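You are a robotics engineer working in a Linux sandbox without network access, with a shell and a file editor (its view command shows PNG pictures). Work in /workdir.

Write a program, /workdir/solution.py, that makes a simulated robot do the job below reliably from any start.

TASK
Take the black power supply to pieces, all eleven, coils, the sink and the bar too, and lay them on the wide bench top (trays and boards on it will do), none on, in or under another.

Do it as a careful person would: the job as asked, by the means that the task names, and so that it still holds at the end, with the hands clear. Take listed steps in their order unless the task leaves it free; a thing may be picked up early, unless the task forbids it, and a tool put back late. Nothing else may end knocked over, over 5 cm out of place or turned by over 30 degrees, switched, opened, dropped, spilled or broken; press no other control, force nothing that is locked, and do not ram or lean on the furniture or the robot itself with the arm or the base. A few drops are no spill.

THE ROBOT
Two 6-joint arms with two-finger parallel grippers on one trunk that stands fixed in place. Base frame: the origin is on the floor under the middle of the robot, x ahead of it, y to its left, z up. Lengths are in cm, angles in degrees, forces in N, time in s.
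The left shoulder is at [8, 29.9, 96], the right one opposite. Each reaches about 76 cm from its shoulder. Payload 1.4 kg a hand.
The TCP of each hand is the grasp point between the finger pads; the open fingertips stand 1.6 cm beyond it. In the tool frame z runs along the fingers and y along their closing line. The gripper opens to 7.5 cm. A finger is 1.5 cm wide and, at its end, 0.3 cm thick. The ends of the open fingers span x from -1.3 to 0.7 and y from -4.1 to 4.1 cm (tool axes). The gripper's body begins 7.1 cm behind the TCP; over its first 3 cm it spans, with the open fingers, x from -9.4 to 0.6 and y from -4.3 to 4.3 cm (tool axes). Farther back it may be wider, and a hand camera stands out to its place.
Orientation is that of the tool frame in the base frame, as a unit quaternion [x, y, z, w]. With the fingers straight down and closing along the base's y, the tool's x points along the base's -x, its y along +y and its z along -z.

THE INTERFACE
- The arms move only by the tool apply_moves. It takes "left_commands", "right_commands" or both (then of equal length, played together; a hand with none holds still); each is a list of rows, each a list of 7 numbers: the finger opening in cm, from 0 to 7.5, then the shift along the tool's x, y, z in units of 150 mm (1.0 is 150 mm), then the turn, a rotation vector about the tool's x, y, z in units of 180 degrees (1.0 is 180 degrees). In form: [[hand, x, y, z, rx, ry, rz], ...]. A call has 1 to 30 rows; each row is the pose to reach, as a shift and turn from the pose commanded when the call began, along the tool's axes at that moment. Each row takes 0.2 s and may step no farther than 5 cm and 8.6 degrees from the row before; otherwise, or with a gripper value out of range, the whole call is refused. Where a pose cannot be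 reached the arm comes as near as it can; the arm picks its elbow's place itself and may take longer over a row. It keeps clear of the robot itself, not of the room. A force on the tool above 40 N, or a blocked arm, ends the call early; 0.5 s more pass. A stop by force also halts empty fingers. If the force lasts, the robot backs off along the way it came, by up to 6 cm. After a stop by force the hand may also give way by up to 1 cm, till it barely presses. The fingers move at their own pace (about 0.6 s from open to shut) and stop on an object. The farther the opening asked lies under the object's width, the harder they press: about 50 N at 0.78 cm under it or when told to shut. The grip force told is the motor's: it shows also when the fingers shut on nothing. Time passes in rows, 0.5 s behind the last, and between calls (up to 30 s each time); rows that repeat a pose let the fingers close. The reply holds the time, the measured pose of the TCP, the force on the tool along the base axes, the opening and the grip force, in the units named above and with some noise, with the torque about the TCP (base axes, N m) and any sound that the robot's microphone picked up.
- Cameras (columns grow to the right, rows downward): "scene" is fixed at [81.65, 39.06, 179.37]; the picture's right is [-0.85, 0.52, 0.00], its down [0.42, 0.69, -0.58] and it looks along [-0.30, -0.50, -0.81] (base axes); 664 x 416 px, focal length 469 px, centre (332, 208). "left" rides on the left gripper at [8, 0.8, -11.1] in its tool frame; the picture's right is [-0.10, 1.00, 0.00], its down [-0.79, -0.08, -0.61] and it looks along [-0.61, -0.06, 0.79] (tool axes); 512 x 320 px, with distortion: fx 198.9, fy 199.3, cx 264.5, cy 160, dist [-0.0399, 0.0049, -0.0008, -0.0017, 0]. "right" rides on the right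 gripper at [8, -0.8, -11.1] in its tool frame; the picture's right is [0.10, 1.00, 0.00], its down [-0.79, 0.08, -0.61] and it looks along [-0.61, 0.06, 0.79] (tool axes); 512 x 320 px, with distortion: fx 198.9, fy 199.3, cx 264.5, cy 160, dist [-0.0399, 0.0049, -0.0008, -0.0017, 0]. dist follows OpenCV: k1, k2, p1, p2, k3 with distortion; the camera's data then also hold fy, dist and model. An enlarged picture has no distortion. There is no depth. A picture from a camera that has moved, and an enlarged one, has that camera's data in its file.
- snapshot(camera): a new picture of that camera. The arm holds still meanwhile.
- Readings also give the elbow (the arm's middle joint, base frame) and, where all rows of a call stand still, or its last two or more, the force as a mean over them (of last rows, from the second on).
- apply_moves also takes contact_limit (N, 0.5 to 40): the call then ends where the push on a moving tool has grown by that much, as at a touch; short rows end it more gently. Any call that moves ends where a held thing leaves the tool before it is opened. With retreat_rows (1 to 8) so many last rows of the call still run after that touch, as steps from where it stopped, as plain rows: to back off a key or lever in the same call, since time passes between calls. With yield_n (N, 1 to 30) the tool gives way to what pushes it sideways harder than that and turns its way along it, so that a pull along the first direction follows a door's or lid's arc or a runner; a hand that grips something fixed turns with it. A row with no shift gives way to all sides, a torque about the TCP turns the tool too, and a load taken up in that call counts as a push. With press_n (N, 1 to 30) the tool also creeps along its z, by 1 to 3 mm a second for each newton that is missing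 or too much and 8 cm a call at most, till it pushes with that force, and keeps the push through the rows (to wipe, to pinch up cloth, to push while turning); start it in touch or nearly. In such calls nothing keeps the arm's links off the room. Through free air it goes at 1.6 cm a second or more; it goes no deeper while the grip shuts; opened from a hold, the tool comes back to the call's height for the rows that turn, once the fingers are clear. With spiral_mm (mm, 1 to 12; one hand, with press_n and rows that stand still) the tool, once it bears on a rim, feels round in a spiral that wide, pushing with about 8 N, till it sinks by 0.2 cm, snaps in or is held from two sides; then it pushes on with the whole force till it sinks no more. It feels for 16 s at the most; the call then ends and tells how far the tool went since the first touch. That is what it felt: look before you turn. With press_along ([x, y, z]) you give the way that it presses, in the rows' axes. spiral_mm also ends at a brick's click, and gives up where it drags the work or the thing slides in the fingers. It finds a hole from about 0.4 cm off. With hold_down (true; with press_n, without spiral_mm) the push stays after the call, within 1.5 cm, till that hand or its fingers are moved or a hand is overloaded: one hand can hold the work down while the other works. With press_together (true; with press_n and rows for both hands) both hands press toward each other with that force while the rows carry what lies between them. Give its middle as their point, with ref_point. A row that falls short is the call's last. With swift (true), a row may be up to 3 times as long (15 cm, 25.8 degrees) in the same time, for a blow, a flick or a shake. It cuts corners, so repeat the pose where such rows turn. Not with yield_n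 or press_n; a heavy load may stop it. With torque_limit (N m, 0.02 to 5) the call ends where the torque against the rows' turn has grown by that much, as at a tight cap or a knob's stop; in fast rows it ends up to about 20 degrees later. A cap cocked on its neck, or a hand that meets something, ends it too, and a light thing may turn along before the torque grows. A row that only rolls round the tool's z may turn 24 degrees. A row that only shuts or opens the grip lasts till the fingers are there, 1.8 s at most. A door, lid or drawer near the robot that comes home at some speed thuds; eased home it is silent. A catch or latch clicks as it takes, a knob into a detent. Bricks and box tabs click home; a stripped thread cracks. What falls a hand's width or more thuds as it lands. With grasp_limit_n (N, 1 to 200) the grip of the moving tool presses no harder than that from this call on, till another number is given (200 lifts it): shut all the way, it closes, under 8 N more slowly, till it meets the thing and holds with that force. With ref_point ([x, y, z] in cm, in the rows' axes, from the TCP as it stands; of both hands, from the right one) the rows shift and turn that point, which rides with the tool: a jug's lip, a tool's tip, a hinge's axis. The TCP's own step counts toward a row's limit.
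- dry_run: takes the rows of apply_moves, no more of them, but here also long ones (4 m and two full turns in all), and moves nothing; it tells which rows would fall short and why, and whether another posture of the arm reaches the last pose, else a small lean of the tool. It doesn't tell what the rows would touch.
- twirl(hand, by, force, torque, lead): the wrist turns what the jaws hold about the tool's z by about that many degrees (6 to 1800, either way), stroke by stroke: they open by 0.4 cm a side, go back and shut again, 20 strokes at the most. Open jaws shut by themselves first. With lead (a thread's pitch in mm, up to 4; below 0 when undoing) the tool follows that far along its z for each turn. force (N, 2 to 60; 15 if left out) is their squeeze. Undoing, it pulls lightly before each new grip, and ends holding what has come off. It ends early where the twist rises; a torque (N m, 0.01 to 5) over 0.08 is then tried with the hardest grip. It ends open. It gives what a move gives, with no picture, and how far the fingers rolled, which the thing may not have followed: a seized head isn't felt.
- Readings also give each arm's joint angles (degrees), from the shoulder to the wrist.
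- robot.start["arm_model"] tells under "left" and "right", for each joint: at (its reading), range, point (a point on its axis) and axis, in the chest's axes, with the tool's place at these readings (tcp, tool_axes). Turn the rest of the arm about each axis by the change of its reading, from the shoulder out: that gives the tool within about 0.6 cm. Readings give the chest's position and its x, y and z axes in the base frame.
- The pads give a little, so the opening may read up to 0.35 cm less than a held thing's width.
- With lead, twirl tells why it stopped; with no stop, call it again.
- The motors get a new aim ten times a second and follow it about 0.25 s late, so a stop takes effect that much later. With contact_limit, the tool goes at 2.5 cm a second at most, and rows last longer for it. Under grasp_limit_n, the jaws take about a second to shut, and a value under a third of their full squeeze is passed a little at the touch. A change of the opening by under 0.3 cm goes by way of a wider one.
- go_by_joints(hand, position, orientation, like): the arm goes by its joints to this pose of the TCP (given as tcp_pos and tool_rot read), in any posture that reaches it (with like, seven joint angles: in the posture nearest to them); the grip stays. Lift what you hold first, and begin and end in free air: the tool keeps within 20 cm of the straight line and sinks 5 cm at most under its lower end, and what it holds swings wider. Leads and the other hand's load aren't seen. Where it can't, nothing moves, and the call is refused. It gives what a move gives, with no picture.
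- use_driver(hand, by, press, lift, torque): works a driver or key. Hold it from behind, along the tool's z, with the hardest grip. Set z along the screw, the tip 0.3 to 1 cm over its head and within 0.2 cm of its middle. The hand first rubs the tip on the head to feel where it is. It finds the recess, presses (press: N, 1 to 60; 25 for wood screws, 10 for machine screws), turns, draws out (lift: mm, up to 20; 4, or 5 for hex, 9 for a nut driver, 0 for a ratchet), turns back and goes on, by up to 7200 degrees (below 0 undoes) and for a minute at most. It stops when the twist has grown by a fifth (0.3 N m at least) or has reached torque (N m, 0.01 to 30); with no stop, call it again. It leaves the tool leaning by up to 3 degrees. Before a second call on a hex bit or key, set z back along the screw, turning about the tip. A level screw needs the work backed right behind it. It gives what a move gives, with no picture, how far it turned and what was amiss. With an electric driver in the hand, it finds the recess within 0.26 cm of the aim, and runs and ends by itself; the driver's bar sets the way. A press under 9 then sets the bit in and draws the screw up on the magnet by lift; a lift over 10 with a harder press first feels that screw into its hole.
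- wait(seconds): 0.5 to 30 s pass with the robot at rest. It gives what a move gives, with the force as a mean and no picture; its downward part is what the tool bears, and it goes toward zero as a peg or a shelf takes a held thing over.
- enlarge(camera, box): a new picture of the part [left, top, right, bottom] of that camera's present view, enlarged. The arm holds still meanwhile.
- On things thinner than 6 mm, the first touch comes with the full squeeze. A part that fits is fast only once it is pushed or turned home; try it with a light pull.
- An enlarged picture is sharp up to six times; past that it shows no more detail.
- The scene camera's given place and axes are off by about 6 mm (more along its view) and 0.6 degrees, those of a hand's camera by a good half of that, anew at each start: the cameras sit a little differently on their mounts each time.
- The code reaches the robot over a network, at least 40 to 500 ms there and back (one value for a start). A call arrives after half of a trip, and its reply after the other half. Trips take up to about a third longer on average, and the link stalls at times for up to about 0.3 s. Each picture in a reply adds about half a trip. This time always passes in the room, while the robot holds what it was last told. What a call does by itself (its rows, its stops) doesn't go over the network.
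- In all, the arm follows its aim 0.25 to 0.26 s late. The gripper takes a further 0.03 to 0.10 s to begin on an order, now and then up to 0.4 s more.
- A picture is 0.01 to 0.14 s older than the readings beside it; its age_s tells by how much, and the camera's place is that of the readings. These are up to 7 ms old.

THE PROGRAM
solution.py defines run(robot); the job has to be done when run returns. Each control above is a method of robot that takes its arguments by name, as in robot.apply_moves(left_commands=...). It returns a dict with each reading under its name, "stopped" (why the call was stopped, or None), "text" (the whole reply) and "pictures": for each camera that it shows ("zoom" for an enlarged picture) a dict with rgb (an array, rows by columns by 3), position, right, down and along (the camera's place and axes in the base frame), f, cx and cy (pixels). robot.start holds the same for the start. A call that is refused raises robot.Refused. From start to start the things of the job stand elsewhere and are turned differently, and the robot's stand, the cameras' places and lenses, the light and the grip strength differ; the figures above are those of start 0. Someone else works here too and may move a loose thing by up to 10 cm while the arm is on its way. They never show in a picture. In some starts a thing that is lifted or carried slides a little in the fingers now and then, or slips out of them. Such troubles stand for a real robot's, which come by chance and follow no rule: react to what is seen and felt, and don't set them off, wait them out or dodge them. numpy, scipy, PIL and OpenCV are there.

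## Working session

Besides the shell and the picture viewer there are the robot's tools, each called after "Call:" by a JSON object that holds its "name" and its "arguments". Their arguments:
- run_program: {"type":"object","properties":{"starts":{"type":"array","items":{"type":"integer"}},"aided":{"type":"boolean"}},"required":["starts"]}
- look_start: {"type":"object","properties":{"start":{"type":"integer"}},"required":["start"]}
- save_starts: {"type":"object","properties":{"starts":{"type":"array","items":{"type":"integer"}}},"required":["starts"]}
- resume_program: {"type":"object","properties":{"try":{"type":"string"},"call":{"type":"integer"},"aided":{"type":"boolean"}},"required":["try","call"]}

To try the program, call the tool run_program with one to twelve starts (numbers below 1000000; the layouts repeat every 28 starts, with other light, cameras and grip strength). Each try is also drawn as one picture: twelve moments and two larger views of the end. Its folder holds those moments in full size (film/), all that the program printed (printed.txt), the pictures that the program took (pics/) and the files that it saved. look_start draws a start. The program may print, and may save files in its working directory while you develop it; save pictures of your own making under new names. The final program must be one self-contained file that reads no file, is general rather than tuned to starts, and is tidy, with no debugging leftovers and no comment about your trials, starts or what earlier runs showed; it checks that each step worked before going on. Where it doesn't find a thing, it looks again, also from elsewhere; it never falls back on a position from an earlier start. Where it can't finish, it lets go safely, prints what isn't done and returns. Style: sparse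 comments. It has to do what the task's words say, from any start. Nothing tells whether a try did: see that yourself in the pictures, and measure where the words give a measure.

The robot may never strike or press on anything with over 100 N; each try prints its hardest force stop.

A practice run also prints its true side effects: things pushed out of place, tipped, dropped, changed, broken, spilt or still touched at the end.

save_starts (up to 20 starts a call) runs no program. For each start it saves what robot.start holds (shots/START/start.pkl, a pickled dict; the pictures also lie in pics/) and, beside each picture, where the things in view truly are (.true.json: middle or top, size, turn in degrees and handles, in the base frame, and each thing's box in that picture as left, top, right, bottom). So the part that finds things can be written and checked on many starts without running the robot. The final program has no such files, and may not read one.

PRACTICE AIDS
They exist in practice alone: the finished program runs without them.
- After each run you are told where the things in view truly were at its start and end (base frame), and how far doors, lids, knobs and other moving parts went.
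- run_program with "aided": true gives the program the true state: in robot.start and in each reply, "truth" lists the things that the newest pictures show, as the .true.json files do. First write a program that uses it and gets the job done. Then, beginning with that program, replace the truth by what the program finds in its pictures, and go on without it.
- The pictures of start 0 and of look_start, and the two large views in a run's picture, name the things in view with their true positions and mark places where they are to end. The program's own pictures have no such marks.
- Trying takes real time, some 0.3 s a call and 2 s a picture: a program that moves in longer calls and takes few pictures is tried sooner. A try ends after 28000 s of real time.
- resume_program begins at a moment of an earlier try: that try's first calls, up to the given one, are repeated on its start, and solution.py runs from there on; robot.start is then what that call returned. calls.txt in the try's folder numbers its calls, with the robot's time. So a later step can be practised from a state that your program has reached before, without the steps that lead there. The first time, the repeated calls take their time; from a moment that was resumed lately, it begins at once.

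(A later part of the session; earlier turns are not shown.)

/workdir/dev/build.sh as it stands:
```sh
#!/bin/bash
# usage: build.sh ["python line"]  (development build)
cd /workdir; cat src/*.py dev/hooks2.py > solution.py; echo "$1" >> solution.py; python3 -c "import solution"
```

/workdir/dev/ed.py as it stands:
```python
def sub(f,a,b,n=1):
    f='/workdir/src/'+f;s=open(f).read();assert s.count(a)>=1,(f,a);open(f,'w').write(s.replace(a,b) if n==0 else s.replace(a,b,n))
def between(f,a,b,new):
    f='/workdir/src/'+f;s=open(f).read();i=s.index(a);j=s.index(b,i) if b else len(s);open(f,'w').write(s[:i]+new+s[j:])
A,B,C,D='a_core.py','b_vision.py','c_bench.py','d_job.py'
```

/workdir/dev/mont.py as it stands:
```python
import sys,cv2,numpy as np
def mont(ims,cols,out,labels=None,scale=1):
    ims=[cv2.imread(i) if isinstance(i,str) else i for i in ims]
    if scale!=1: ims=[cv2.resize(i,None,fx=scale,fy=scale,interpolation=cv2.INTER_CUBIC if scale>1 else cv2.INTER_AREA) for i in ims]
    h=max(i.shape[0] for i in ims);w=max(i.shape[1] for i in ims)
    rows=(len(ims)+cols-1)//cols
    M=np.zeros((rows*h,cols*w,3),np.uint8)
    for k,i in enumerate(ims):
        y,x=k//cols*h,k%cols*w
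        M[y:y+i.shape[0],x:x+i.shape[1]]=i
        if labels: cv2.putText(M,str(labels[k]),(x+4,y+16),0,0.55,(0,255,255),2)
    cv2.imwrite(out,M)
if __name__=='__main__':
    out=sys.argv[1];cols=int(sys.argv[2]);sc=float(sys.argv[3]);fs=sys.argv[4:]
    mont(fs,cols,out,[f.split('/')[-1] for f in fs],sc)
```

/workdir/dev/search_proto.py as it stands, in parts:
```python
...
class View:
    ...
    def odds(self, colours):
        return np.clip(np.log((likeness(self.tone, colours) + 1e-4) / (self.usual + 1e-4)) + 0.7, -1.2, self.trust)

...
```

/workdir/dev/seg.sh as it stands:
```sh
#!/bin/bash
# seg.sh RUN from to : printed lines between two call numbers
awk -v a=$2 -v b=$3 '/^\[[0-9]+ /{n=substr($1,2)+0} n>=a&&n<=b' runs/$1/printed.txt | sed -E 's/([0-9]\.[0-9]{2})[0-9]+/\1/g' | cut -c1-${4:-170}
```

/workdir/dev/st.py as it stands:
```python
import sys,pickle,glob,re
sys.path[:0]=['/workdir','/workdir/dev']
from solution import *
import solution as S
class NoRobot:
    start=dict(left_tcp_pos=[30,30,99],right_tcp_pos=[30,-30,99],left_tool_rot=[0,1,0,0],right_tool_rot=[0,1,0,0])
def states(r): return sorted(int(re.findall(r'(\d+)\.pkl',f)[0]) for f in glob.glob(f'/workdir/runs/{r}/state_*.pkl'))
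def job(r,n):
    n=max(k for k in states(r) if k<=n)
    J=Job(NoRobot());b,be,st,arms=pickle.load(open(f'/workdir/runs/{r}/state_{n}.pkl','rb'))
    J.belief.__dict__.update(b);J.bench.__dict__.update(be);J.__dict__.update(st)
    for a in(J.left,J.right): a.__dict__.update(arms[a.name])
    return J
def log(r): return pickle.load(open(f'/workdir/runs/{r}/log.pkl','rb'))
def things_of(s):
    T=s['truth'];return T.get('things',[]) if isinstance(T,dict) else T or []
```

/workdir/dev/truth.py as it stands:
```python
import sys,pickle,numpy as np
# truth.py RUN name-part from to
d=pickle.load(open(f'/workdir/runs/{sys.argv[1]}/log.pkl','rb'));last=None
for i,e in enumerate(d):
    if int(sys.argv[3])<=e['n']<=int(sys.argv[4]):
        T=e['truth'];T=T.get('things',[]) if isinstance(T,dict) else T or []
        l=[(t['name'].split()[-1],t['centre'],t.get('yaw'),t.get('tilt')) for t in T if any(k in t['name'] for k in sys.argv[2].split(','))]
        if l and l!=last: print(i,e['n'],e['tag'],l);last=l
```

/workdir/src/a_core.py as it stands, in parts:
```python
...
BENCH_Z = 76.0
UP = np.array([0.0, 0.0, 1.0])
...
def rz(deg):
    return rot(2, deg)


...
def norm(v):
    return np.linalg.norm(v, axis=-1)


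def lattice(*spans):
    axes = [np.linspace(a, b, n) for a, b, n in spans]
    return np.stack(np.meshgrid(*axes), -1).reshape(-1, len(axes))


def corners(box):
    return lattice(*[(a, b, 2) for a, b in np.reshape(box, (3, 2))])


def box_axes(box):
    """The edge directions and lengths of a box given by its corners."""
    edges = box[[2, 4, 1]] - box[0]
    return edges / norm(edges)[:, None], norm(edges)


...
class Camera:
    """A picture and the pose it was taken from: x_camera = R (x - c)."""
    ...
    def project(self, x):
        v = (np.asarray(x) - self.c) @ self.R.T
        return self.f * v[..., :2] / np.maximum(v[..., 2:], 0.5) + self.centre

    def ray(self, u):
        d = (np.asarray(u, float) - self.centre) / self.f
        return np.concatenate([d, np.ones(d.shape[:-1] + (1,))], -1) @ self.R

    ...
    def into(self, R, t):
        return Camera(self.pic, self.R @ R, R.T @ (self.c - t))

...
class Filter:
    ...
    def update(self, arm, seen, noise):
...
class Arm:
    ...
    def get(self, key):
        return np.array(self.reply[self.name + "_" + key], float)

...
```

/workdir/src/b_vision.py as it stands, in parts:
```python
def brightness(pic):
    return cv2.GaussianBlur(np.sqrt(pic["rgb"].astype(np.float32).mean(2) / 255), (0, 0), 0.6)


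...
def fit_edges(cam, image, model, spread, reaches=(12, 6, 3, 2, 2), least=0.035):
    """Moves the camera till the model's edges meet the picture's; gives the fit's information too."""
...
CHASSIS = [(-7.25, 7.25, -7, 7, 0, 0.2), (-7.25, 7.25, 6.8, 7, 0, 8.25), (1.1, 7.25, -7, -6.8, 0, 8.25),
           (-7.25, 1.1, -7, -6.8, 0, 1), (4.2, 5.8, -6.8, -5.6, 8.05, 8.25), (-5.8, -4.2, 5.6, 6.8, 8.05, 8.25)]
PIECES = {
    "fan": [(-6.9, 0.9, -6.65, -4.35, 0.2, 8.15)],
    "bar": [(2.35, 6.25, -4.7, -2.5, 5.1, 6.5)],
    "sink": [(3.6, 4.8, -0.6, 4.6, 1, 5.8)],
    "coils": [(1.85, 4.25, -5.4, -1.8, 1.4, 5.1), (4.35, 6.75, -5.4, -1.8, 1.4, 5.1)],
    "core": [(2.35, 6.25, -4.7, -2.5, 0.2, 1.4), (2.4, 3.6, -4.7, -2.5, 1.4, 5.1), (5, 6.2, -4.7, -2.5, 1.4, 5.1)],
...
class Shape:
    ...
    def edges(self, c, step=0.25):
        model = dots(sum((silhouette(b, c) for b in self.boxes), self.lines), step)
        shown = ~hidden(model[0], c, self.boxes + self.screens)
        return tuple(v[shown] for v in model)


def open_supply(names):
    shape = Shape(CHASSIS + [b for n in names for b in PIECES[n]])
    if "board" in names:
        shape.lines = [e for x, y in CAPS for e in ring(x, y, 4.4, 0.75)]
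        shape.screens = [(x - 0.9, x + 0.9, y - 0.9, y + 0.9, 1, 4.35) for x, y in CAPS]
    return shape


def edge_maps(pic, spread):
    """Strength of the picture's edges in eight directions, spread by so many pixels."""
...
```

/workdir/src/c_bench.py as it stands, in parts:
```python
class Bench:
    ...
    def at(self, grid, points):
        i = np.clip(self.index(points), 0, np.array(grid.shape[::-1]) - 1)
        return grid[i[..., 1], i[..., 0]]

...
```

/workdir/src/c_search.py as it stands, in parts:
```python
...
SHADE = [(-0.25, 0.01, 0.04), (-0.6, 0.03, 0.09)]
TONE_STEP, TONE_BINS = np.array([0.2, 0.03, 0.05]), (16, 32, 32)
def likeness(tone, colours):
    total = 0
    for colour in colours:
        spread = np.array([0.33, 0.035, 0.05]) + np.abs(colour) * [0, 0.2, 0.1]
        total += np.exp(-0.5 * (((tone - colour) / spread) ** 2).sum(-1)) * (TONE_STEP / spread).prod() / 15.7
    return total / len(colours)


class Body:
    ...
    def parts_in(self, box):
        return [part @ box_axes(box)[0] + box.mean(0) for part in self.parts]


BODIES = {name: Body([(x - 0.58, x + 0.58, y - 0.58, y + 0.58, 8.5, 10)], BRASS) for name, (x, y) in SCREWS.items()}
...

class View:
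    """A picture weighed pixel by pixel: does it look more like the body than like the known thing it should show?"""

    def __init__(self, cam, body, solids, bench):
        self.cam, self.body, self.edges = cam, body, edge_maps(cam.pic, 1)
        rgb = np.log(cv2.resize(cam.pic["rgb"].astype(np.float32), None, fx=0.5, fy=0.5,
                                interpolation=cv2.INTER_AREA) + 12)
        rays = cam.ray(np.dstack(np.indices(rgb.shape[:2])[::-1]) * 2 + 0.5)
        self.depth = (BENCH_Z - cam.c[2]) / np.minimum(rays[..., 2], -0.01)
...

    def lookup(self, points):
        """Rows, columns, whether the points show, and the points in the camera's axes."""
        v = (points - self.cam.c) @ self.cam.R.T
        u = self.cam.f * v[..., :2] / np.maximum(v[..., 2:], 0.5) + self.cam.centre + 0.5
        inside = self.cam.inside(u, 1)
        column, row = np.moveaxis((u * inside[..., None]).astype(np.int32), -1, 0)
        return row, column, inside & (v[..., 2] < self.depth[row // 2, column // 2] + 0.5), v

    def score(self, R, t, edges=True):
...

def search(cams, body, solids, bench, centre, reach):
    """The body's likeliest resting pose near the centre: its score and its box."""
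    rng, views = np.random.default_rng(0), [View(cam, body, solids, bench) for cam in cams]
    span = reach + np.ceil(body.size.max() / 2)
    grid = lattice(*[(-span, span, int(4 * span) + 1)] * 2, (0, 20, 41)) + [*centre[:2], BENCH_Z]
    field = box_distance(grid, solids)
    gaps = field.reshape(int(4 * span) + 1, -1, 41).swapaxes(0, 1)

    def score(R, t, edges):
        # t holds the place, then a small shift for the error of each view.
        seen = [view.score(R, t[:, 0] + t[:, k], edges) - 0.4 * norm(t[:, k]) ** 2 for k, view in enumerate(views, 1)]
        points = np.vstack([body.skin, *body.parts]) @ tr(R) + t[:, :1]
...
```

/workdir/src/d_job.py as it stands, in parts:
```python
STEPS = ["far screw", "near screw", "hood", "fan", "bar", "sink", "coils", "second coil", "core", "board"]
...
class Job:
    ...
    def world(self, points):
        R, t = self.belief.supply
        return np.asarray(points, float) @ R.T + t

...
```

View /workdir/viz/a.png

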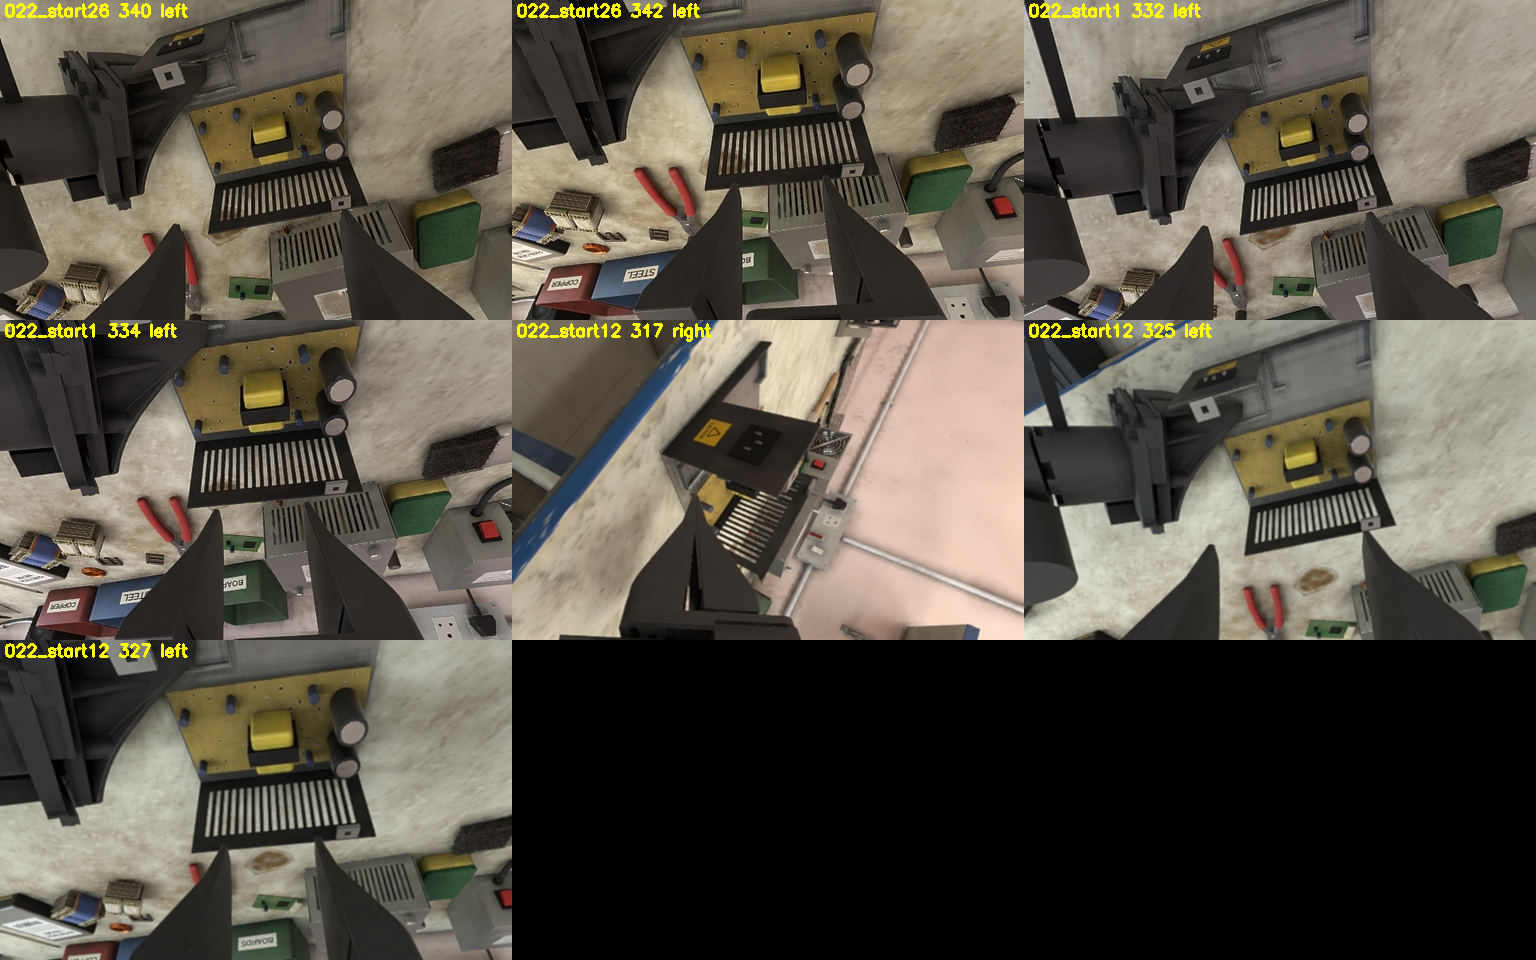

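```bash
cd /workdir && dev/seg.sh 022_start22 215 540 190 | grep -v "sight\|^ *$" | head -70; diff <(grep -A8 "^GRIPS" dev/src_before_recovery/d_job.py) <(grep -A8 "^GRIPS" src/d_job.py)
```

```text
[215 329] >> heard: pop
[215 329] pull 1.18 1.63 [ 0.3 -0.2 -1.3] 2.39
[216 331] lay fan [59.  45.  83.5] turn [-11.42  -5.73  69.81]
[218 340] down [0.42 0.03 0.01] [3.4 1.3 0.5] 2.41
[222 345] register fan 1.53 [-1.35  0.3   0.  ]
[222 345] ===== bar [ 51.86  11.07 -98.4 ] 
[235 364] TROUBLE the grip missed ['step:1674', 'take_out:1475', 'close_on:1153'] w 4.73 0.02
bar: the grip missed
[242 380] ===== bar [ 51.98  10.97 -98.27] 
[256 405] held [-0.16  0.06  0.27] [-0.34  0.17 -0.3 ] [-1.6 -2.  12.9]
[269 425] TROUBLE the grip missed ['step:1674', 'take_out:1475', 'close_on:1153'] w 4.74 0.0
bar: the grip missed
[276 440] ===== bar [ 51.84  11.05 -98.53] 
[290 465] held [-0.04 -0.    0.37] [-0.23  0.07 -0.3 ] [-1.5 -1.7 13.4]
[304 483] >> heard: pop
[304 483] pull 0.98 1.83 [0.7 0.6 0.2] 3.83
[305 485] lay bar [47.   48.   77.94] turn [ 0.  0. 40.]
[307 496] down [ 0.23 -0.01  0.02] [-0.5 -0.3  0.7] 3.81
[311 500] register bar 1.59 [0. 0. 0.]
[311 500] ===== sink [ 51.8   11.1  -98.41] 
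[325 518] >> heard: pop
[325 518] pull 1.04 1.78 [-0.4  0.7 -1. ] 1.12
[326 520] TROUBLE it slipped ['step:1674', 'take_out:1482', 'lift:1316', 'check_hold:1157'] w 0.02 0.03
sink: it slipped
[331 534] ===== recover [ 51.91  11.11 -98.08] ['sink']
[341 543] seek sink left [52.84  6.86 79.  ] 13 0.66 [57.86  6.88 80.64] [-0.01 -0.04 -1.  ]
[350 560] seek sink left [57.86  6.88 80.64] 4 0.56 [58.9   8.07 80.1 ] [0.02 0.   1.  ]
[351 573] TROUBLE it cannot be got at ['step:1666', 'recover:1658'] w 7.49 0.03
sink: it cannot be got at
[354 576] ===== recover [ 51.88  11.05 -98.09] ['sink']
[364 585] seek sink left [58.9   8.07 79.  ] 13 0.41 [57.38 11.03 82.83] [0.04 0.04 1.  ]
[373 602] seek sink left [51.88 11.05 79.  ] 13 0.86 [57.84  7.13 80.95] [-0.08 -0.01  1.  ]
[382 619] seek sink left [57.84  7.13 80.95] 4 0.49 [58.67  5.37 79.97] [-0.02 -0.01  1.  ]
[383 632] TROUBLE it cannot be got at ['step:1666', 'recover:1658'] w 7.49 1.39
sink: it cannot be got at
[385 634] ===== recover [ 51.93  11.07 -98.11] ['sink']
[395 643] seek sink left [58.67  5.37 79.  ] 13 0.43 [58.88 11.57 80.08] [0.06 0.01 1.  ]
[404 660] seek sink left [51.93 11.07 79.  ] 13 0.80 [57.42  7.03 81.53] [-0.04 -1.    0.01]
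[413 678] seek sink left [57.42  7.03 81.53] 4 0.40 [55.26  5.78 80.02] [ 0.01 -0.08 -1.  ]
[422 695] seek sink left [58.88 11.57 80.08] 4 0.42 [58.3  11.61 81.9 ] [ 0.03  0.04 -1.  ]
[428 709] seek sink left [70.    5.37 79.  ] 13 0.42 [58.32  6.58 81.28] [-0.03 -0.03  1.  ]
[434 725] seek sink left [67.67 20.96 79.  ] 13 0.34 [57.67 12.28 82.75] [0.01 0.01 1.  ]
[443 742] seek sink left [49.67 20.96 79.  ] 13 0.68 [47.58 12.41 77.41] [-0.99  0.08  0.09]
[452 760] seek sink left [47.    5.37 79.  ] 13 0.53 [59.18  9.51 79.65] [ 0.04 -0.04 -1.  ]
[458 776] seek sink left [ 49.67 -10.22  79.  ] 13 0.10 [51.77  6.04 82.13] [ 0.23 -0.82 -0.52]
[467 794] seek sink left [47.58 12.41 77.41] 4 0.46 [47.55 12.9  77.67] [-0.99 -0.03 -0.12]
[468 807] TROUBLE it cannot be got at ['step:1666', 'recover:1658'] w 7.49 1.39
sink: it cannot be got at
[470 809] ===== recover [ 51.94  11.07 -98.09] ['sink']
[480 818] seek sink left [47.55 12.9  79.  ] 13 0.61 [59.21  8.89 79.58] [0.03 0.   1.  ]
[489 836] seek sink left [59.21  8.89 79.58] 4 0.48 [59.67 12.29 78.61] [-0.01  0.    1.  ]
[490 849] ===== coils [ 51.94  11.05 -98.1 ] 
[502 872] held [-0.07  0.18  0.26] [-0.16  0.24 -0.29] [-1.4 -2.3 13.3]
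[515 891] >> heard: pop
[516 894] >> heard: pop
[516 894] pull 1.58 1.21 [ 1.6 -0.2 -2.1] 4.67
[517 897] lay coils [53.   42.   79.15] turn [-0. -0. 50.]
[519 908] down [ 0.03 -0.01 -0.04] [-0.4  0.5 -0.2] 4.67
[521 911] ===== second coil [ 51.87  11.1  -98.12] 
[522 911] locate 0.55 [-0.15 -0.13 -0.  ] -48.13
[525 917] locate 0.55 [ 0.  0. -0.] -48.13
[531 926] short by [-0.16  0.35  0.35] [ 0.28 -1.01  0.19] [ 0.3 -0.3  3.8] [-20.   49.7   0.   74.9  49.6  90.5 111.3] [21.8 68.   0.  67.7  3.3 46.3 49.7]
[532 926] TROUBLE something is in the hand's way ['step:1672', 'part_coils:1553', 'descend:1148'] w 4.96 0.0
second coil: something is in the hand's way
[537 940] ===== recover [ 51.87  11.1  -98.12] ['coils', 'second coil']
2,7c2,7
<     "fan": ((-3.1, -5.5, 6.9), 0, 15, 4.2, 2.4),
<     "bar": ((4.3, -3.6, 6.2), 90, 20, 5.2, 3.8),
<     "sink": ((4.2, 2.0, 5.0), 90, 20, 2.5, 1.15),
<     "coils": ((4.3, -3.5, 3.9), 90, 20, 6.0, 4.7),
<     "core": ((4.3, -3.6, 4.1), 90, 20, 5.2, 3.7),
<     "board": ((0, 2.0, 3.1), 90, 22, 4.8, 3.3),
---
>     "fan": ((-3.1, -5.5, 6.3), 0, (15, 20), 4.2, 2.4),
>     "bar": ((4.3, -3.6, 6.2), 90, (20, 24), 5.2, 3.8),
>     "sink": ((4.2, 2.0, 4.8), 90, (20, 24, 28, 32, 36), 2.5, 1.15),
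>     "coils": ((4.3, -3.5, 3.8), 90, (20, 24), 6.0, 4.7),
>     "core": ((4.3, -3.6, 3.8), 90, (20, 24), 5.2, 3.7),
>     "board": ((0, 2.0, 3.1), 90, (22, 26, 30), 4.8, 3.3),
```

```bash
cd /workdir && cat > dev/seeks.py <<'E'
import sys;sys.path.insert(0,'/workdir/dev')
from st import *
from mont import mont
def draw(im,cam,box,col):
    u=cam.project(box)
    for a in range(8):
        for b in (1,2,4):
            if not a&b: cv2.line(im,tuple((u[a]*8).astype(int)),tuple((u[a|b]*8).astype(int)),col,1,cv2.LINE_AA,3)
if __name__=='__main__':
  ims=[];lab=[]
  for a in sys.argv[3:]:
    r,ns=a.split(':');d=log(r)
    for n in map(int,ns.split(',')):
        for e in [e for e in d if e['n']==n]:
            cam=Camera(e['pic'],*(e['args'][1:3] if 'args' in e else e['cam']));im=e['pic']['rgb'][...,::-1].copy()
            for b in e.get('boxes',[]): draw(im,cam,b,(0,255,0))
            ims.append(im);lab.append(f"{r} {n} {e['tag']}")
  mont(ims,int(sys.argv[1]),'/workdir/viz/a.png',lab,float(sys.argv[2]))
E
python3 dev/seeks.py 3 1 022_start22:341,350,443; python3 dev/truth.py 022_start22 sink,chassis 300 420 | head -8
```

```text
44 311 register [('chassis', [52.6, 10.7, 80.1], -99.0, 0)]
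45 313 survey [('chassis', [52.6, 10.7, 80.1], -99.0, 0), ('sink', [54.0, 6.3, 79.4], -99.0, 0)]
48 334 sight [('chassis', [52.6, 10.7, 80.1], -99.0, 0), ('sink', [54.0, 6.3, 79.5], -108.0, 0)]
```

View /workdir/viz/a.png

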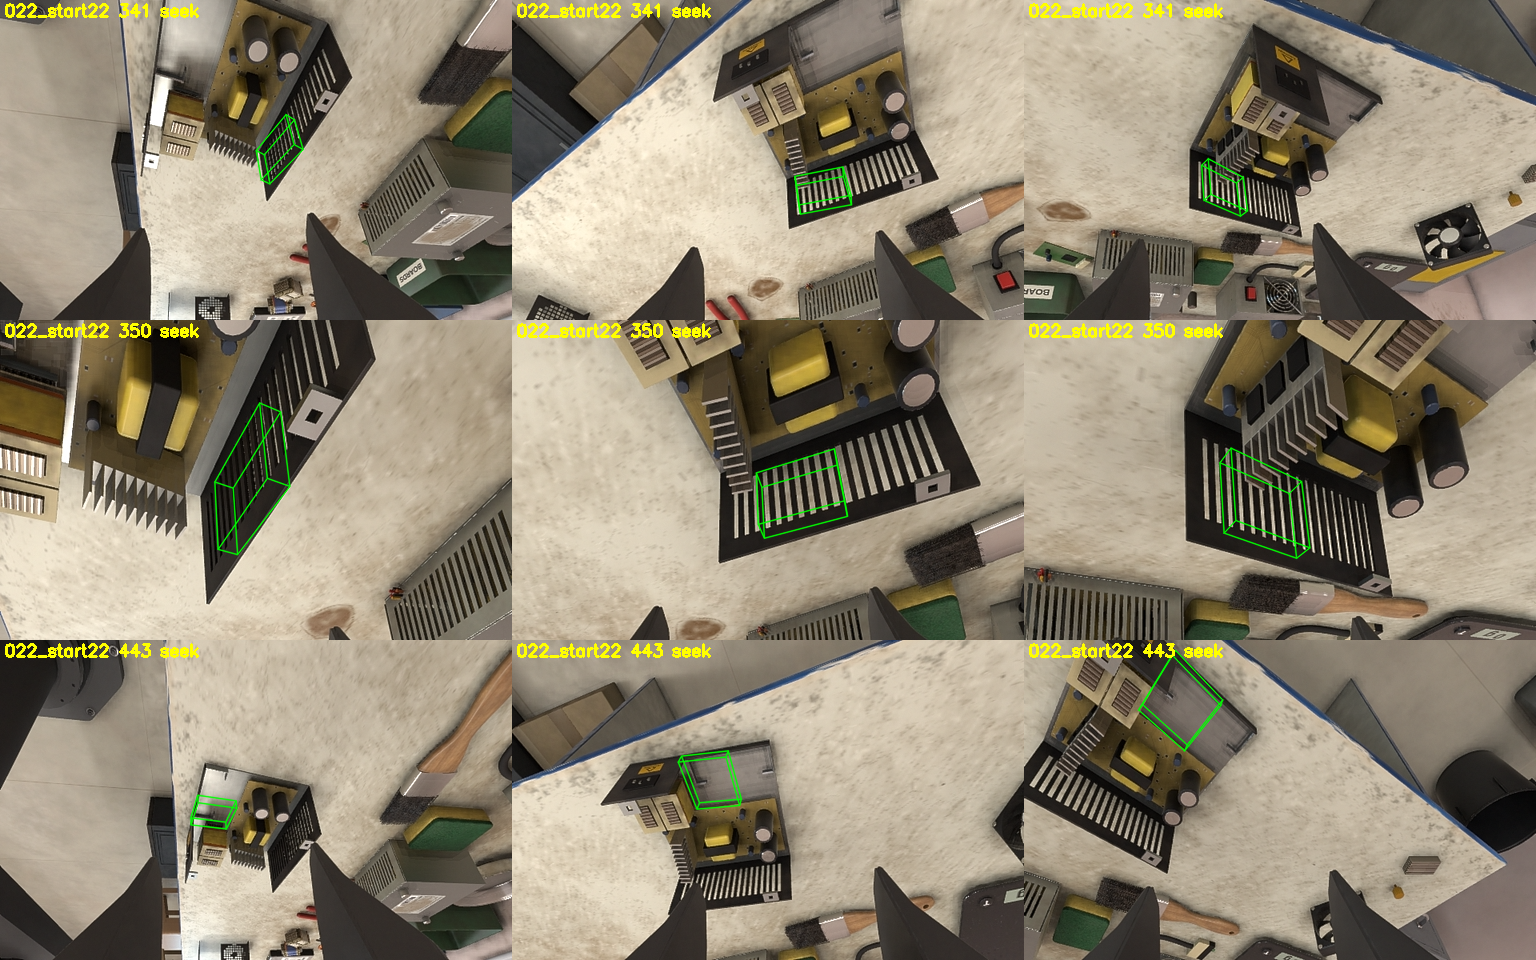

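```bash
cd /workdir && cat > /tmp/t.py <<'E'
import sys;sys.path.insert(0,'/workdir/dev')
from seeks import *
r='022_start22';J=job(r,331);d=log(r);ims=[]
for n in (341,350):
    es=[e for e in d if e['n']==n and e['tag']=='seek'];J.belief.x=es[0]['x']
    seat=J.seat('sink');seat=(seat-seat.mean(0))@rz(-9).T+seat.mean(0)
    for e in es:
        name,R,c,solids,centre,reach=e['args'];cam=Camera(e['pic'],R,c);v=View(cam,BODIES[name],solids,J.bench)
        for b in (seat,e['boxes'][0]):
            sh=lattice((-.3,.3,7),(-.3,.3,7),(0,0,1));Rs=np.tile(box_axes(b)[0].T,(49,1,1))
            s=v.score(Rs,b.mean(0)+sh);k=s.argmax();print(n,'%.2f colour %.2f'%(s[k],v.score(Rs,b.mean(0)+sh,False)[k]),end=' | ')
        print()
        im=cv2.cvtColor(cv2.resize(((v.odds[0]+2)*63).astype(np.uint8),None,fx=2,fy=2),cv2.COLOR_GRAY2BGR);draw(im,cam,seat,(0,0,255));ims.append(im)
mont(ims,3,'viz/a.png',None,.8)
for r in sorted(glob.glob('runs/021_*')):
    d=log(r[5:]);print(r,[(e['tag'][:3],e['side'][0]) for e in d if e['tag'] in('before','stray','stray2')][:14],[e['todo'][0] for e in d if e['tag']=='stray'][:1])
E
python3 /tmp/t.py | cut -c1-200
```

```text
341 0.05 colour -0.13 | 341 0.43 colour 0.36 | 
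341 0.22 colour 0.09 | 341 0.87 colour 0.68 | 
341 0.96 colour 0.84 | 341 0.76 colour 0.47 | 
350 -0.07 colour -0.31 | 350 -0.08 colour -0.27 | 
350 0.25 colour 0.06 | 350 1.19 colour 0.94 | 
350 0.99 colour 0.69 | 350 0.82 colour 0.69 | 
runs/021_start1 [('bef', 'l'), ('bef', 'l'), ('bef', 'l'), ('str', 'l'), ('str', 'l'), ('str', 'l'), ('str', 'r')] ['board']
runs/021_start11 [('str', 'r'), ('str', 'l'), ('str', 'l'), ('str', 'l')] ['hood']
runs/021_start12 [('str', 'r'), ('str', 'l'), ('str', 'l'), ('str', 'l')] ['hood']
runs/021_start14 [('bef', 'l'), ('bef', 'l'), ('bef', 'l'), ('str', 'l'), ('str', 'l'), ('str', 'l'), ('str', 'r')] ['bar']
runs/021_start15 [('bef', 'l'), ('bef', 'l'), ('bef', 'l'), ('bef', 'l'), ('bef', 'l'), ('bef', 'l'), ('bef', 'l'), ('bef', 'l'), ('bef', 'l'), ('bef', 'l'), ('bef', 'l'), ('bef', 'l'), ('bef', 'l'), 
runs/021_start17 [('bef', 'l'), ('bef', 'l'), ('bef', 'l'), ('str', 'l'), ('str', 'l'), ('str', 'l'), ('str', 'r')] ['coils']
runs/021_start18 [('str', 'l'), ('str', 'l'), ('str', 'l'), ('str', 'l'), ('str', 'l'), ('str', 'l'), ('str', 'r')] ['sink']
runs/021_start2 [('bef', 'l'), ('bef', 'l'), ('bef', 'l'), ('str', 'l'), ('str', 'l'), ('str', 'l'), ('str', 'r')] ['fan']
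runs/021_start20 [('bef', 'l'), ('bef', 'l'), ('bef', 'l'), ('str', 'l'), ('str', 'l'), ('str', 'l'), ('str', 'r')] ['core']
runs/021_start22 [] []
runs/021_start26 [('bef', 'l'), ('bef', 'l'), ('bef', 'l'), ('str', 'l'), ('str', 'l'), ('str', 'l'), ('str', 'r')] ['coils']
runs/021_start6 [('bef', 'l'), ('bef', 'l'), ('bef', 'l'), ('str', 'l'), ('str', 'l'), ('str', 'l'), ('str', 'l'), ('str', 'l'), ('str', 'l'), ('str', 'r')] ['fan']
```

View /workdir/viz/a.png

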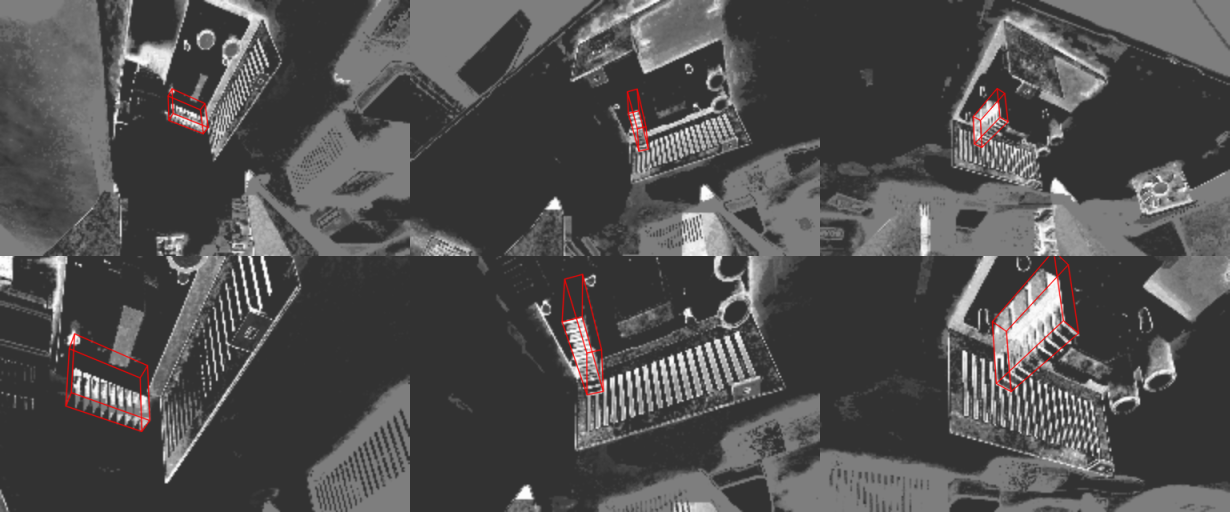

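```bash
cd /workdir && cp -r src dev/src_022 && cat > /tmp/e.py <<'E'
import sys;sys.path.insert(0,'/workdir/dev')
from ed import *
E_='c_search.py'
between(E_,'class View:','    def lookup(','''def log_colours(cam):
    return np.log(cv2.resize(cam.pic["rgb"].astype(np.float32), None, fx=0.5, fy=0.5, interpolation=cv2.INTER_AREA) + 12)


def cast(cam, boxes):
    """For the picture at half its size: the rays, their depth, and which box each meets (-1: the bench)."""
    rays = cam.ray(np.dstack(np.indices(np.array(cam.pic["rgb"].shape[:2]) // 2)[::-1]) * 2 + 0.5)
    depth = (BENCH_Z - cam.c[2]) / np.minimum(rays[..., 2], -0.01)
    shown = np.full(depth.shape, -1)
    for i, box in enumerate(boxes):
        axes, size = box_axes(box)
        d, c = rays @ axes.T + 1e-9, axes @ (box.mean(0) - cam.c)
        near, far = (c / d - np.abs(size / 2 / d)).max(2), (c / d + np.abs(size / 2 / d)).min(2)
        hit = (0 < near) & (near < far) & (near < depth)
        depth[hit], shown[hit] = near[hit], i
    return rays, depth, shown


def change(cam, boxes, past):
    """How much each pixel on the boxes differs from earlier pictures from that side (inf: not known), and its box."""
    rays, depth, shown = cast(cam, boxes)
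    points, now = cam.c + rays * depth[..., None], log_colours(cam)
    light = now.mean(2)
    noise = 0.01 + 0.25 * (cv2.blur(light ** 2, (5, 5)) - cv2.blur(light, (5, 5)) ** 2)
    least = np.full(depth.shape, np.inf)
    alike = [(old, then) for old, then in past if
             (lambda a, b: a @ b / norm(a) / norm(b))(*(boxes[0].mean(0) - [old.c, cam.c])) > 0.93]
    for old, then in alike[-6:]:
        u = (old.project(points) / 2 - 0.25).astype(np.float32)
        farthest = cv2.remap(cv2.dilate(cast(old, then)[1], np.ones((3, 3))), u, None, cv2.INTER_NEAREST)
        known = (shown >= 0) & ((points - old.c) @ old.R[2] < farthest + 0.3)
        if known.sum() > 500:
            image = log_colours(old)
            now_as_then = now + np.median((cv2.remap(image, u, None, cv2.INTER_LINEAR) - now)[known], 0)
            for shift in lattice((-1.5, 1.5, 7), (-1.5, 1.5, 7)).astype(np.float32):
                d = cv2.remap(image, u + shift, None, cv2.INTER_LINEAR) - now_as_then
                miss = cv2.blur(d.mean(2) ** 2 + 2 * (d[..., 0] - d[..., 2]) ** 2, (5, 5))
                least = np.where(known, np.minimum(least, miss / noise), least)
    return np.sqrt(np.abs(least)), shown


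class View:
    """A picture weighed pixel by pixel: does it look more like the body than like the known thing it should show?"""

    def __init__(self, cam, body, solids, bench, seat=(), past=()):
        self.cam, self.body, self.edges = cam, body, edge_maps(cam.pic, 1)
        rgb, (rays, self.depth, shown) = log_colours(cam), cast(cam, solids)
        bare, clutter, fingers = -1, -2, -3
        shown[(shown == bare) & bench.at(bench.clutter(solids[0]), cam.c + rays * self.depth[..., None])] = clutter
        across, down = np.moveaxis(rays @ cam.R[:2].T, 2, 0)
        shown[(down > -0.05) & (np.abs(np.abs(across) - 0.28 - 0.5 * down) < 0.08 + 0.5 * down)] = fingers
        self.depth[shown == fingers] = 0
        white = np.percentile(rgb[shown == bare if np.sum(shown == bare) > 300 else shown > fingers], 65, 0)
        tone = (rgb - white) @ [[1 / 3, 1, 0.5], [1 / 3, -1, 0.5], [1 / 3, 0, -1]]
        bins = np.ravel_multi_index((tone / TONE_STEP + [12, 10, 7]).astype(int).T, TONE_BINS, mode="clip").T
        usual = 0.8 * likeness(tone, SHADE) * (shown == bare)
        for label in np.unique(shown):
            counts = np.bincount(bins[shown == label], minlength=np.prod(TONE_BINS)).reshape(TONE_BINS)
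            near = cv2.dilate((shown == label).astype(np.uint8), np.ones((5, 5)))
            usual = np.maximum(usual, near * gaussian_filter(counts / counts.sum(), 1.0).ravel()[bins])
        odds = [np.log((likeness(tone, colours) + 1e-4) / (usual + 1e-4)) for colours in body.colours]
        self.odds = np.clip(np.array(odds) + 0.7, -1.2, np.where(shown == clutter, 0, 2))
        differs, box = change(cam, [*solids, *seat], past)
        self.differs = differs  # DEV
        same = np.clip(2 * (1.1 - differs), 0, 1)
        other = np.isfinite(differs) * np.clip(differs - 1.1, 0, 1)
        self.odds += np.where(box >= len(solids), same * (1.5 - self.odds),
                              same * (-1.2 - self.odds) + other * (2 - self.odds) / 2)
        self.edges *= cv2.resize(cv2.erode(same * (box < len(solids)), np.ones((3, 3))), None, fx=2, fy=2) < 0.5

''')
sub(E_,'''def search(cams, body, solids, bench, centre, reach):
    """The body's likeliest resting pose near the centre: its score and its box."""
    rng, views = np.random.default_rng(0), [View(cam, body, solids, bench) for cam in cams]
''','''def search(views, solids, centre, reach):
    """The body's likeliest resting pose near the centre: its score and its box."""
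    rng, body = np.random.default_rng(0), views[0].body
''')
E
python3 /tmp/e.py && dev/build.sh && cat > dev/mem_test.py <<'E'
import sys,time;sys.path.insert(0,'/workdir/dev')
from seeks import *
def refit(e,names):
    R,t=rz(e['x'][44]),np.r_[e['x'][42:44],76]
    if 'seen' in e: return Camera(e['pic'],*e['seen'])
    cam=Camera(e['pic'],*e['cam']).into(R,t);sh=open_supply(names)
    return fit_edges(cam,brightness(e['pic']),sh.edges(cam.c),np.diag([.4,.4,.4,1,1,1])**2,(6,3,2,2))[0]
def case(a):
    r,_,n=a.partition(':');d=log(r)
    es=[e for e in d if e['tag']=='seek' and e['n']==int(n)] if n else [e for e in d if e['tag']=='stray' and e['side']=='left'][-3:]
    J=job(r,es[0]['n']) if n else None
    if not n:
        J=Job(NoRobot());b,be,st,arms=pickle.load(open(f'/workdir/runs/{r}/state_{states(r)[-1]}.pkl','rb'));J.bench.__dict__.update(be)
        J.bench.laid={k:v for k,v in J.bench.laid.items()};J.missing=[k for k in STEPS if k not in es[0]['todo']];J.astray={es[0]['todo'][0]:0}
    J.belief.x=es[0]['x'];name=list(J.astray)[0];R,t=J.belief.supply
    past=[]
    for e in d:
        if e['tag'] in('sight','before') and e['side']=='left' and e['n']<(es[0]['n']-12 if n else es[0]['n']) and 'hood' not in e['todo'] and name in e['todo']:
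            names=[k for k in PIECES if k in e['todo']]
            past.append((refit(e,names).into(R.T,-R.T@t),[J.world(corners(b)) for b in CHASSIS+[b for k in names for b in PIECES[k]]]))
    rest=[k for k in PIECES if k in J.seated]
    cams=[Camera(e['pic'],*e['args'][1:3]) if n else refit(e,rest).into(R.T,-R.T@t) for e in es]
    solids=J.solids()+([] if n else [J.world(corners((8,24,-4,9,0,13)))])
    key={'coils':'coil','board':'circuit'}.get(name,name);tru={tuple(t['centre']):t for e in es for t in things_of(e) if key in t['name']}
    ch=[t['centre'] for s in d[::-1] for t in things_of(s) if 'chassis' in t['name']][0]
    return J,name,cams,solids,past,[(np.array(k)+np.r_[t[:2]-ch[:2],0],v['yaw'],v['tilt']) for k,v in tru.items()]
if __name__=='__main__':
    ims=[]
    for a in sys.argv[1:]:
        J,name,cams,solids,past,tru=case(a);body=BODIES[name];t0=time.time()
        views=[View(c,body,solids,J.bench,body.parts_in(J.seat(name)),past) for c in cams];t1=time.time()
        s,box=search(views,solids,J.world(3*UP),13)
        s2,box2=search(views,solids+[(box-box.mean(0))*1.2+box.mean(0)],J.world(3*UP),13)
        print(a,name,'%.2f'%s,box.mean(0),'second %.2f'%s2,box2.mean(0),'%.1fs'%(t1-t0),tru)
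        for v in views:
            im=v.cam.pic['rgb'][...,::-1].copy();draw(im,v.cam,box,(0,255,0));ims.append(im)
            ims.append(cv2.cvtColor(cv2.resize(((v.odds[0]+2)*63).astype(np.uint8),None,fx=2,fy=2),cv2.COLOR_GRAY2BGR))
            ims[-1][...,2]=np.where(cv2.resize(np.isfinite(v.differs)*np.uint8(1),None,fx=2,fy=2),np.minimum(ims[-1][...,2],205)+50,ims[-1][...,2])
    mont(ims,6,'/workdir/viz/a.png',None,0.55)
E
python3 dev/mem_test.py 022_start22:341 021_start14 021_start20 021_start2 021_start17 2>&1 | cut -c1-220
```

```text
022_start22:341 sink 0.54 [53.39  5.56 79.73] second 0.43 [55.83  5.38 76.69] 6.6s [(array([53.79,  6.11, 79.5 ]), -108.0, 0)]
021_start14 bar 1.94 [40.9   4.51 76.8 ] second 1.75 [40.77  4.81 77.13] 6.6s [(array([40.76,  4.51, 77.1 ]), 87.0, 161)]
021_start20 core 1.32 [44.07  7.33 77.94] second 0.79 [44.95  7.39 77.72] 6.9s [(array([45.01,  6.33, 77.9 ]), -141.0, 87)]
021_start2 fan 1.05 [40.12  5.28 78.88] second 0.82 [39.08  5.24 81.26] 7.2s [(array([39.36,  5.02, 80.  ]), -91.0, 52)]
021_start17 coils 1.52 [45.25  9.61 78.41] second 1.37 [52.11 -0.69 79.16] 7.2s [(array([45.24,  9.68, 78.6 ]), -126.0, 76), (array([52.04, -0.52, 79.1 ]), -106.0, 157)]
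```

View /workdir/viz/a.png

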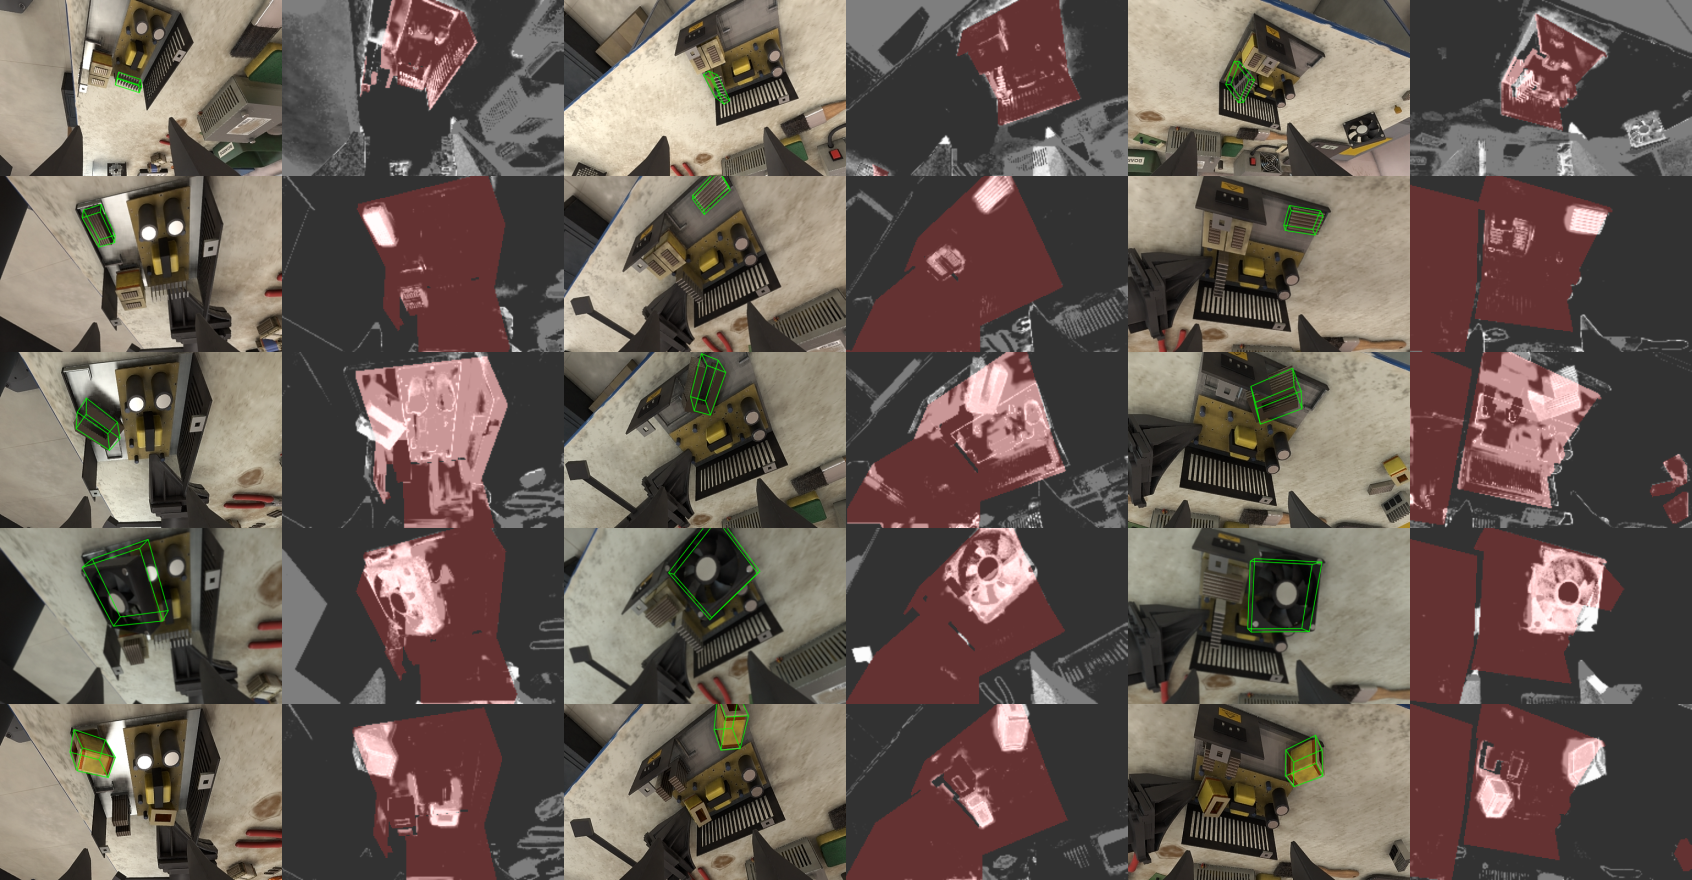

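```bash
cd /workdir && dev/seg.sh 022_start22 537 660 150 | grep -v "sight\|^ *$" | head -30; python3 dev/truth.py 022_start22 coil 520 620 | head -4; python3 dev/seeks.py 3 1 022_start22:525,531,544,550
```

```text
[537 940] ===== recover [ 51.87  11.1  -98.12] ['coils', 'second coil']
[544 947] seek coils left [53.39 42.24 79.  ] 13 1.96 [53.02 42.25 77.59] [ 1.   -0.04  0.05]
[550 961] seek coils left [53.02 42.25 77.59] 4 1.74 [53.15 42.61 77.06] [ 1.   -0.05  0.04]
[556 975] seek second coil left [53.39 42.24 79.  ] 13 0.19 [53.43 41.61 79.1 ] [ 0.99 -0.08  0.13]
[562 989] seek second coil left [52.63 26.67 79.  ] 13 0.16 [53.67 39.87 79.15] [0.03 0.08 1.  ]
[571 1005] seek second coil left [51.87 11.1  79.  ] 13 -0.19 [60.77  7.18 79.75] [ 0.53  0.83 -0.14]
[577 1020] seek second coil left [70.   42.24 79.  ] 13 -0.06 [54.43 41.16 77.92] [-0.01 -1.    0.02]
[583 1034] seek second coil left [62.39 57.83 79.  ] 13 -0.48 [63.13 45.49 77.8 ] [-0.  0.  1.]
[589 1048] seek second coil left [47.   57.83 79.  ] 13 -0.13 [51.05 43.94 79.41] [0.5  0.04 0.86]
[595 1062] seek second coil left [47.   42.24 79.  ] 13 0.22 [53.16 41.54 79.13] [1.   0.05 0.04]
[601 1076] seek second coil left [47.   26.65 79.  ] 13 0.28 [52.78 40.36 79.46] [ 1.   -0.01  0.09]
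[607 1090] seek second coil left [62.39 26.65 79.  ] 13 -0.35 [62.35 11.95 78.35] [0.61 0.1  0.79]
[613 1105] seek second coil left [52.78 40.36 79.46] 4 0.29 [54.55 41.15 77.58] [0.05 1.   0.05]
[614 1114] ===== core [ 51.83  11.24 -97.9 ] 
[628 1138] held [-0.01  0.03  0.3 ] [-0.15  0.1  -0.26] [-1.3 -0.8 12.9]
[639 1154] pull 2.49 0.30 [  0.2  -0.2 -11.2] 3.56
[640 1156] pull 3.29 0.75 [  1.8   0.  -12. ] 3.56
[641 1158] >> heard: pop
[641 1158] pull 1.04 4.18 [ 0.2  0.  -1.3] 3.56
[642 1160] lay core [65.   36.   80.49] turn [  1.44 -12.05  29.77]
[644 1168] down [ 0.36 -0.    0.15] [ 1.8  0.2 -0.4] 3.56
[648 1172] register core 1.01 [-0.3  -0.15  0.  ]
[648 1172] ===== board [ 51.79  11.25 -98.04] 
147 522 locate [('coil', [53.7, 42.1, 77.8], -48.0, 0), ('coil', [55.4, 40.3, 77.8], -48.0, 0)]
171 583 seek [('coil', [53.7, 42.1, 77.8], -48.0, 0)]
177 595 seek [('coil', [53.7, 42.1, 77.8], -48.0, 0), ('coil', [55.4, 40.3, 77.8], -48.0, 0)]
```

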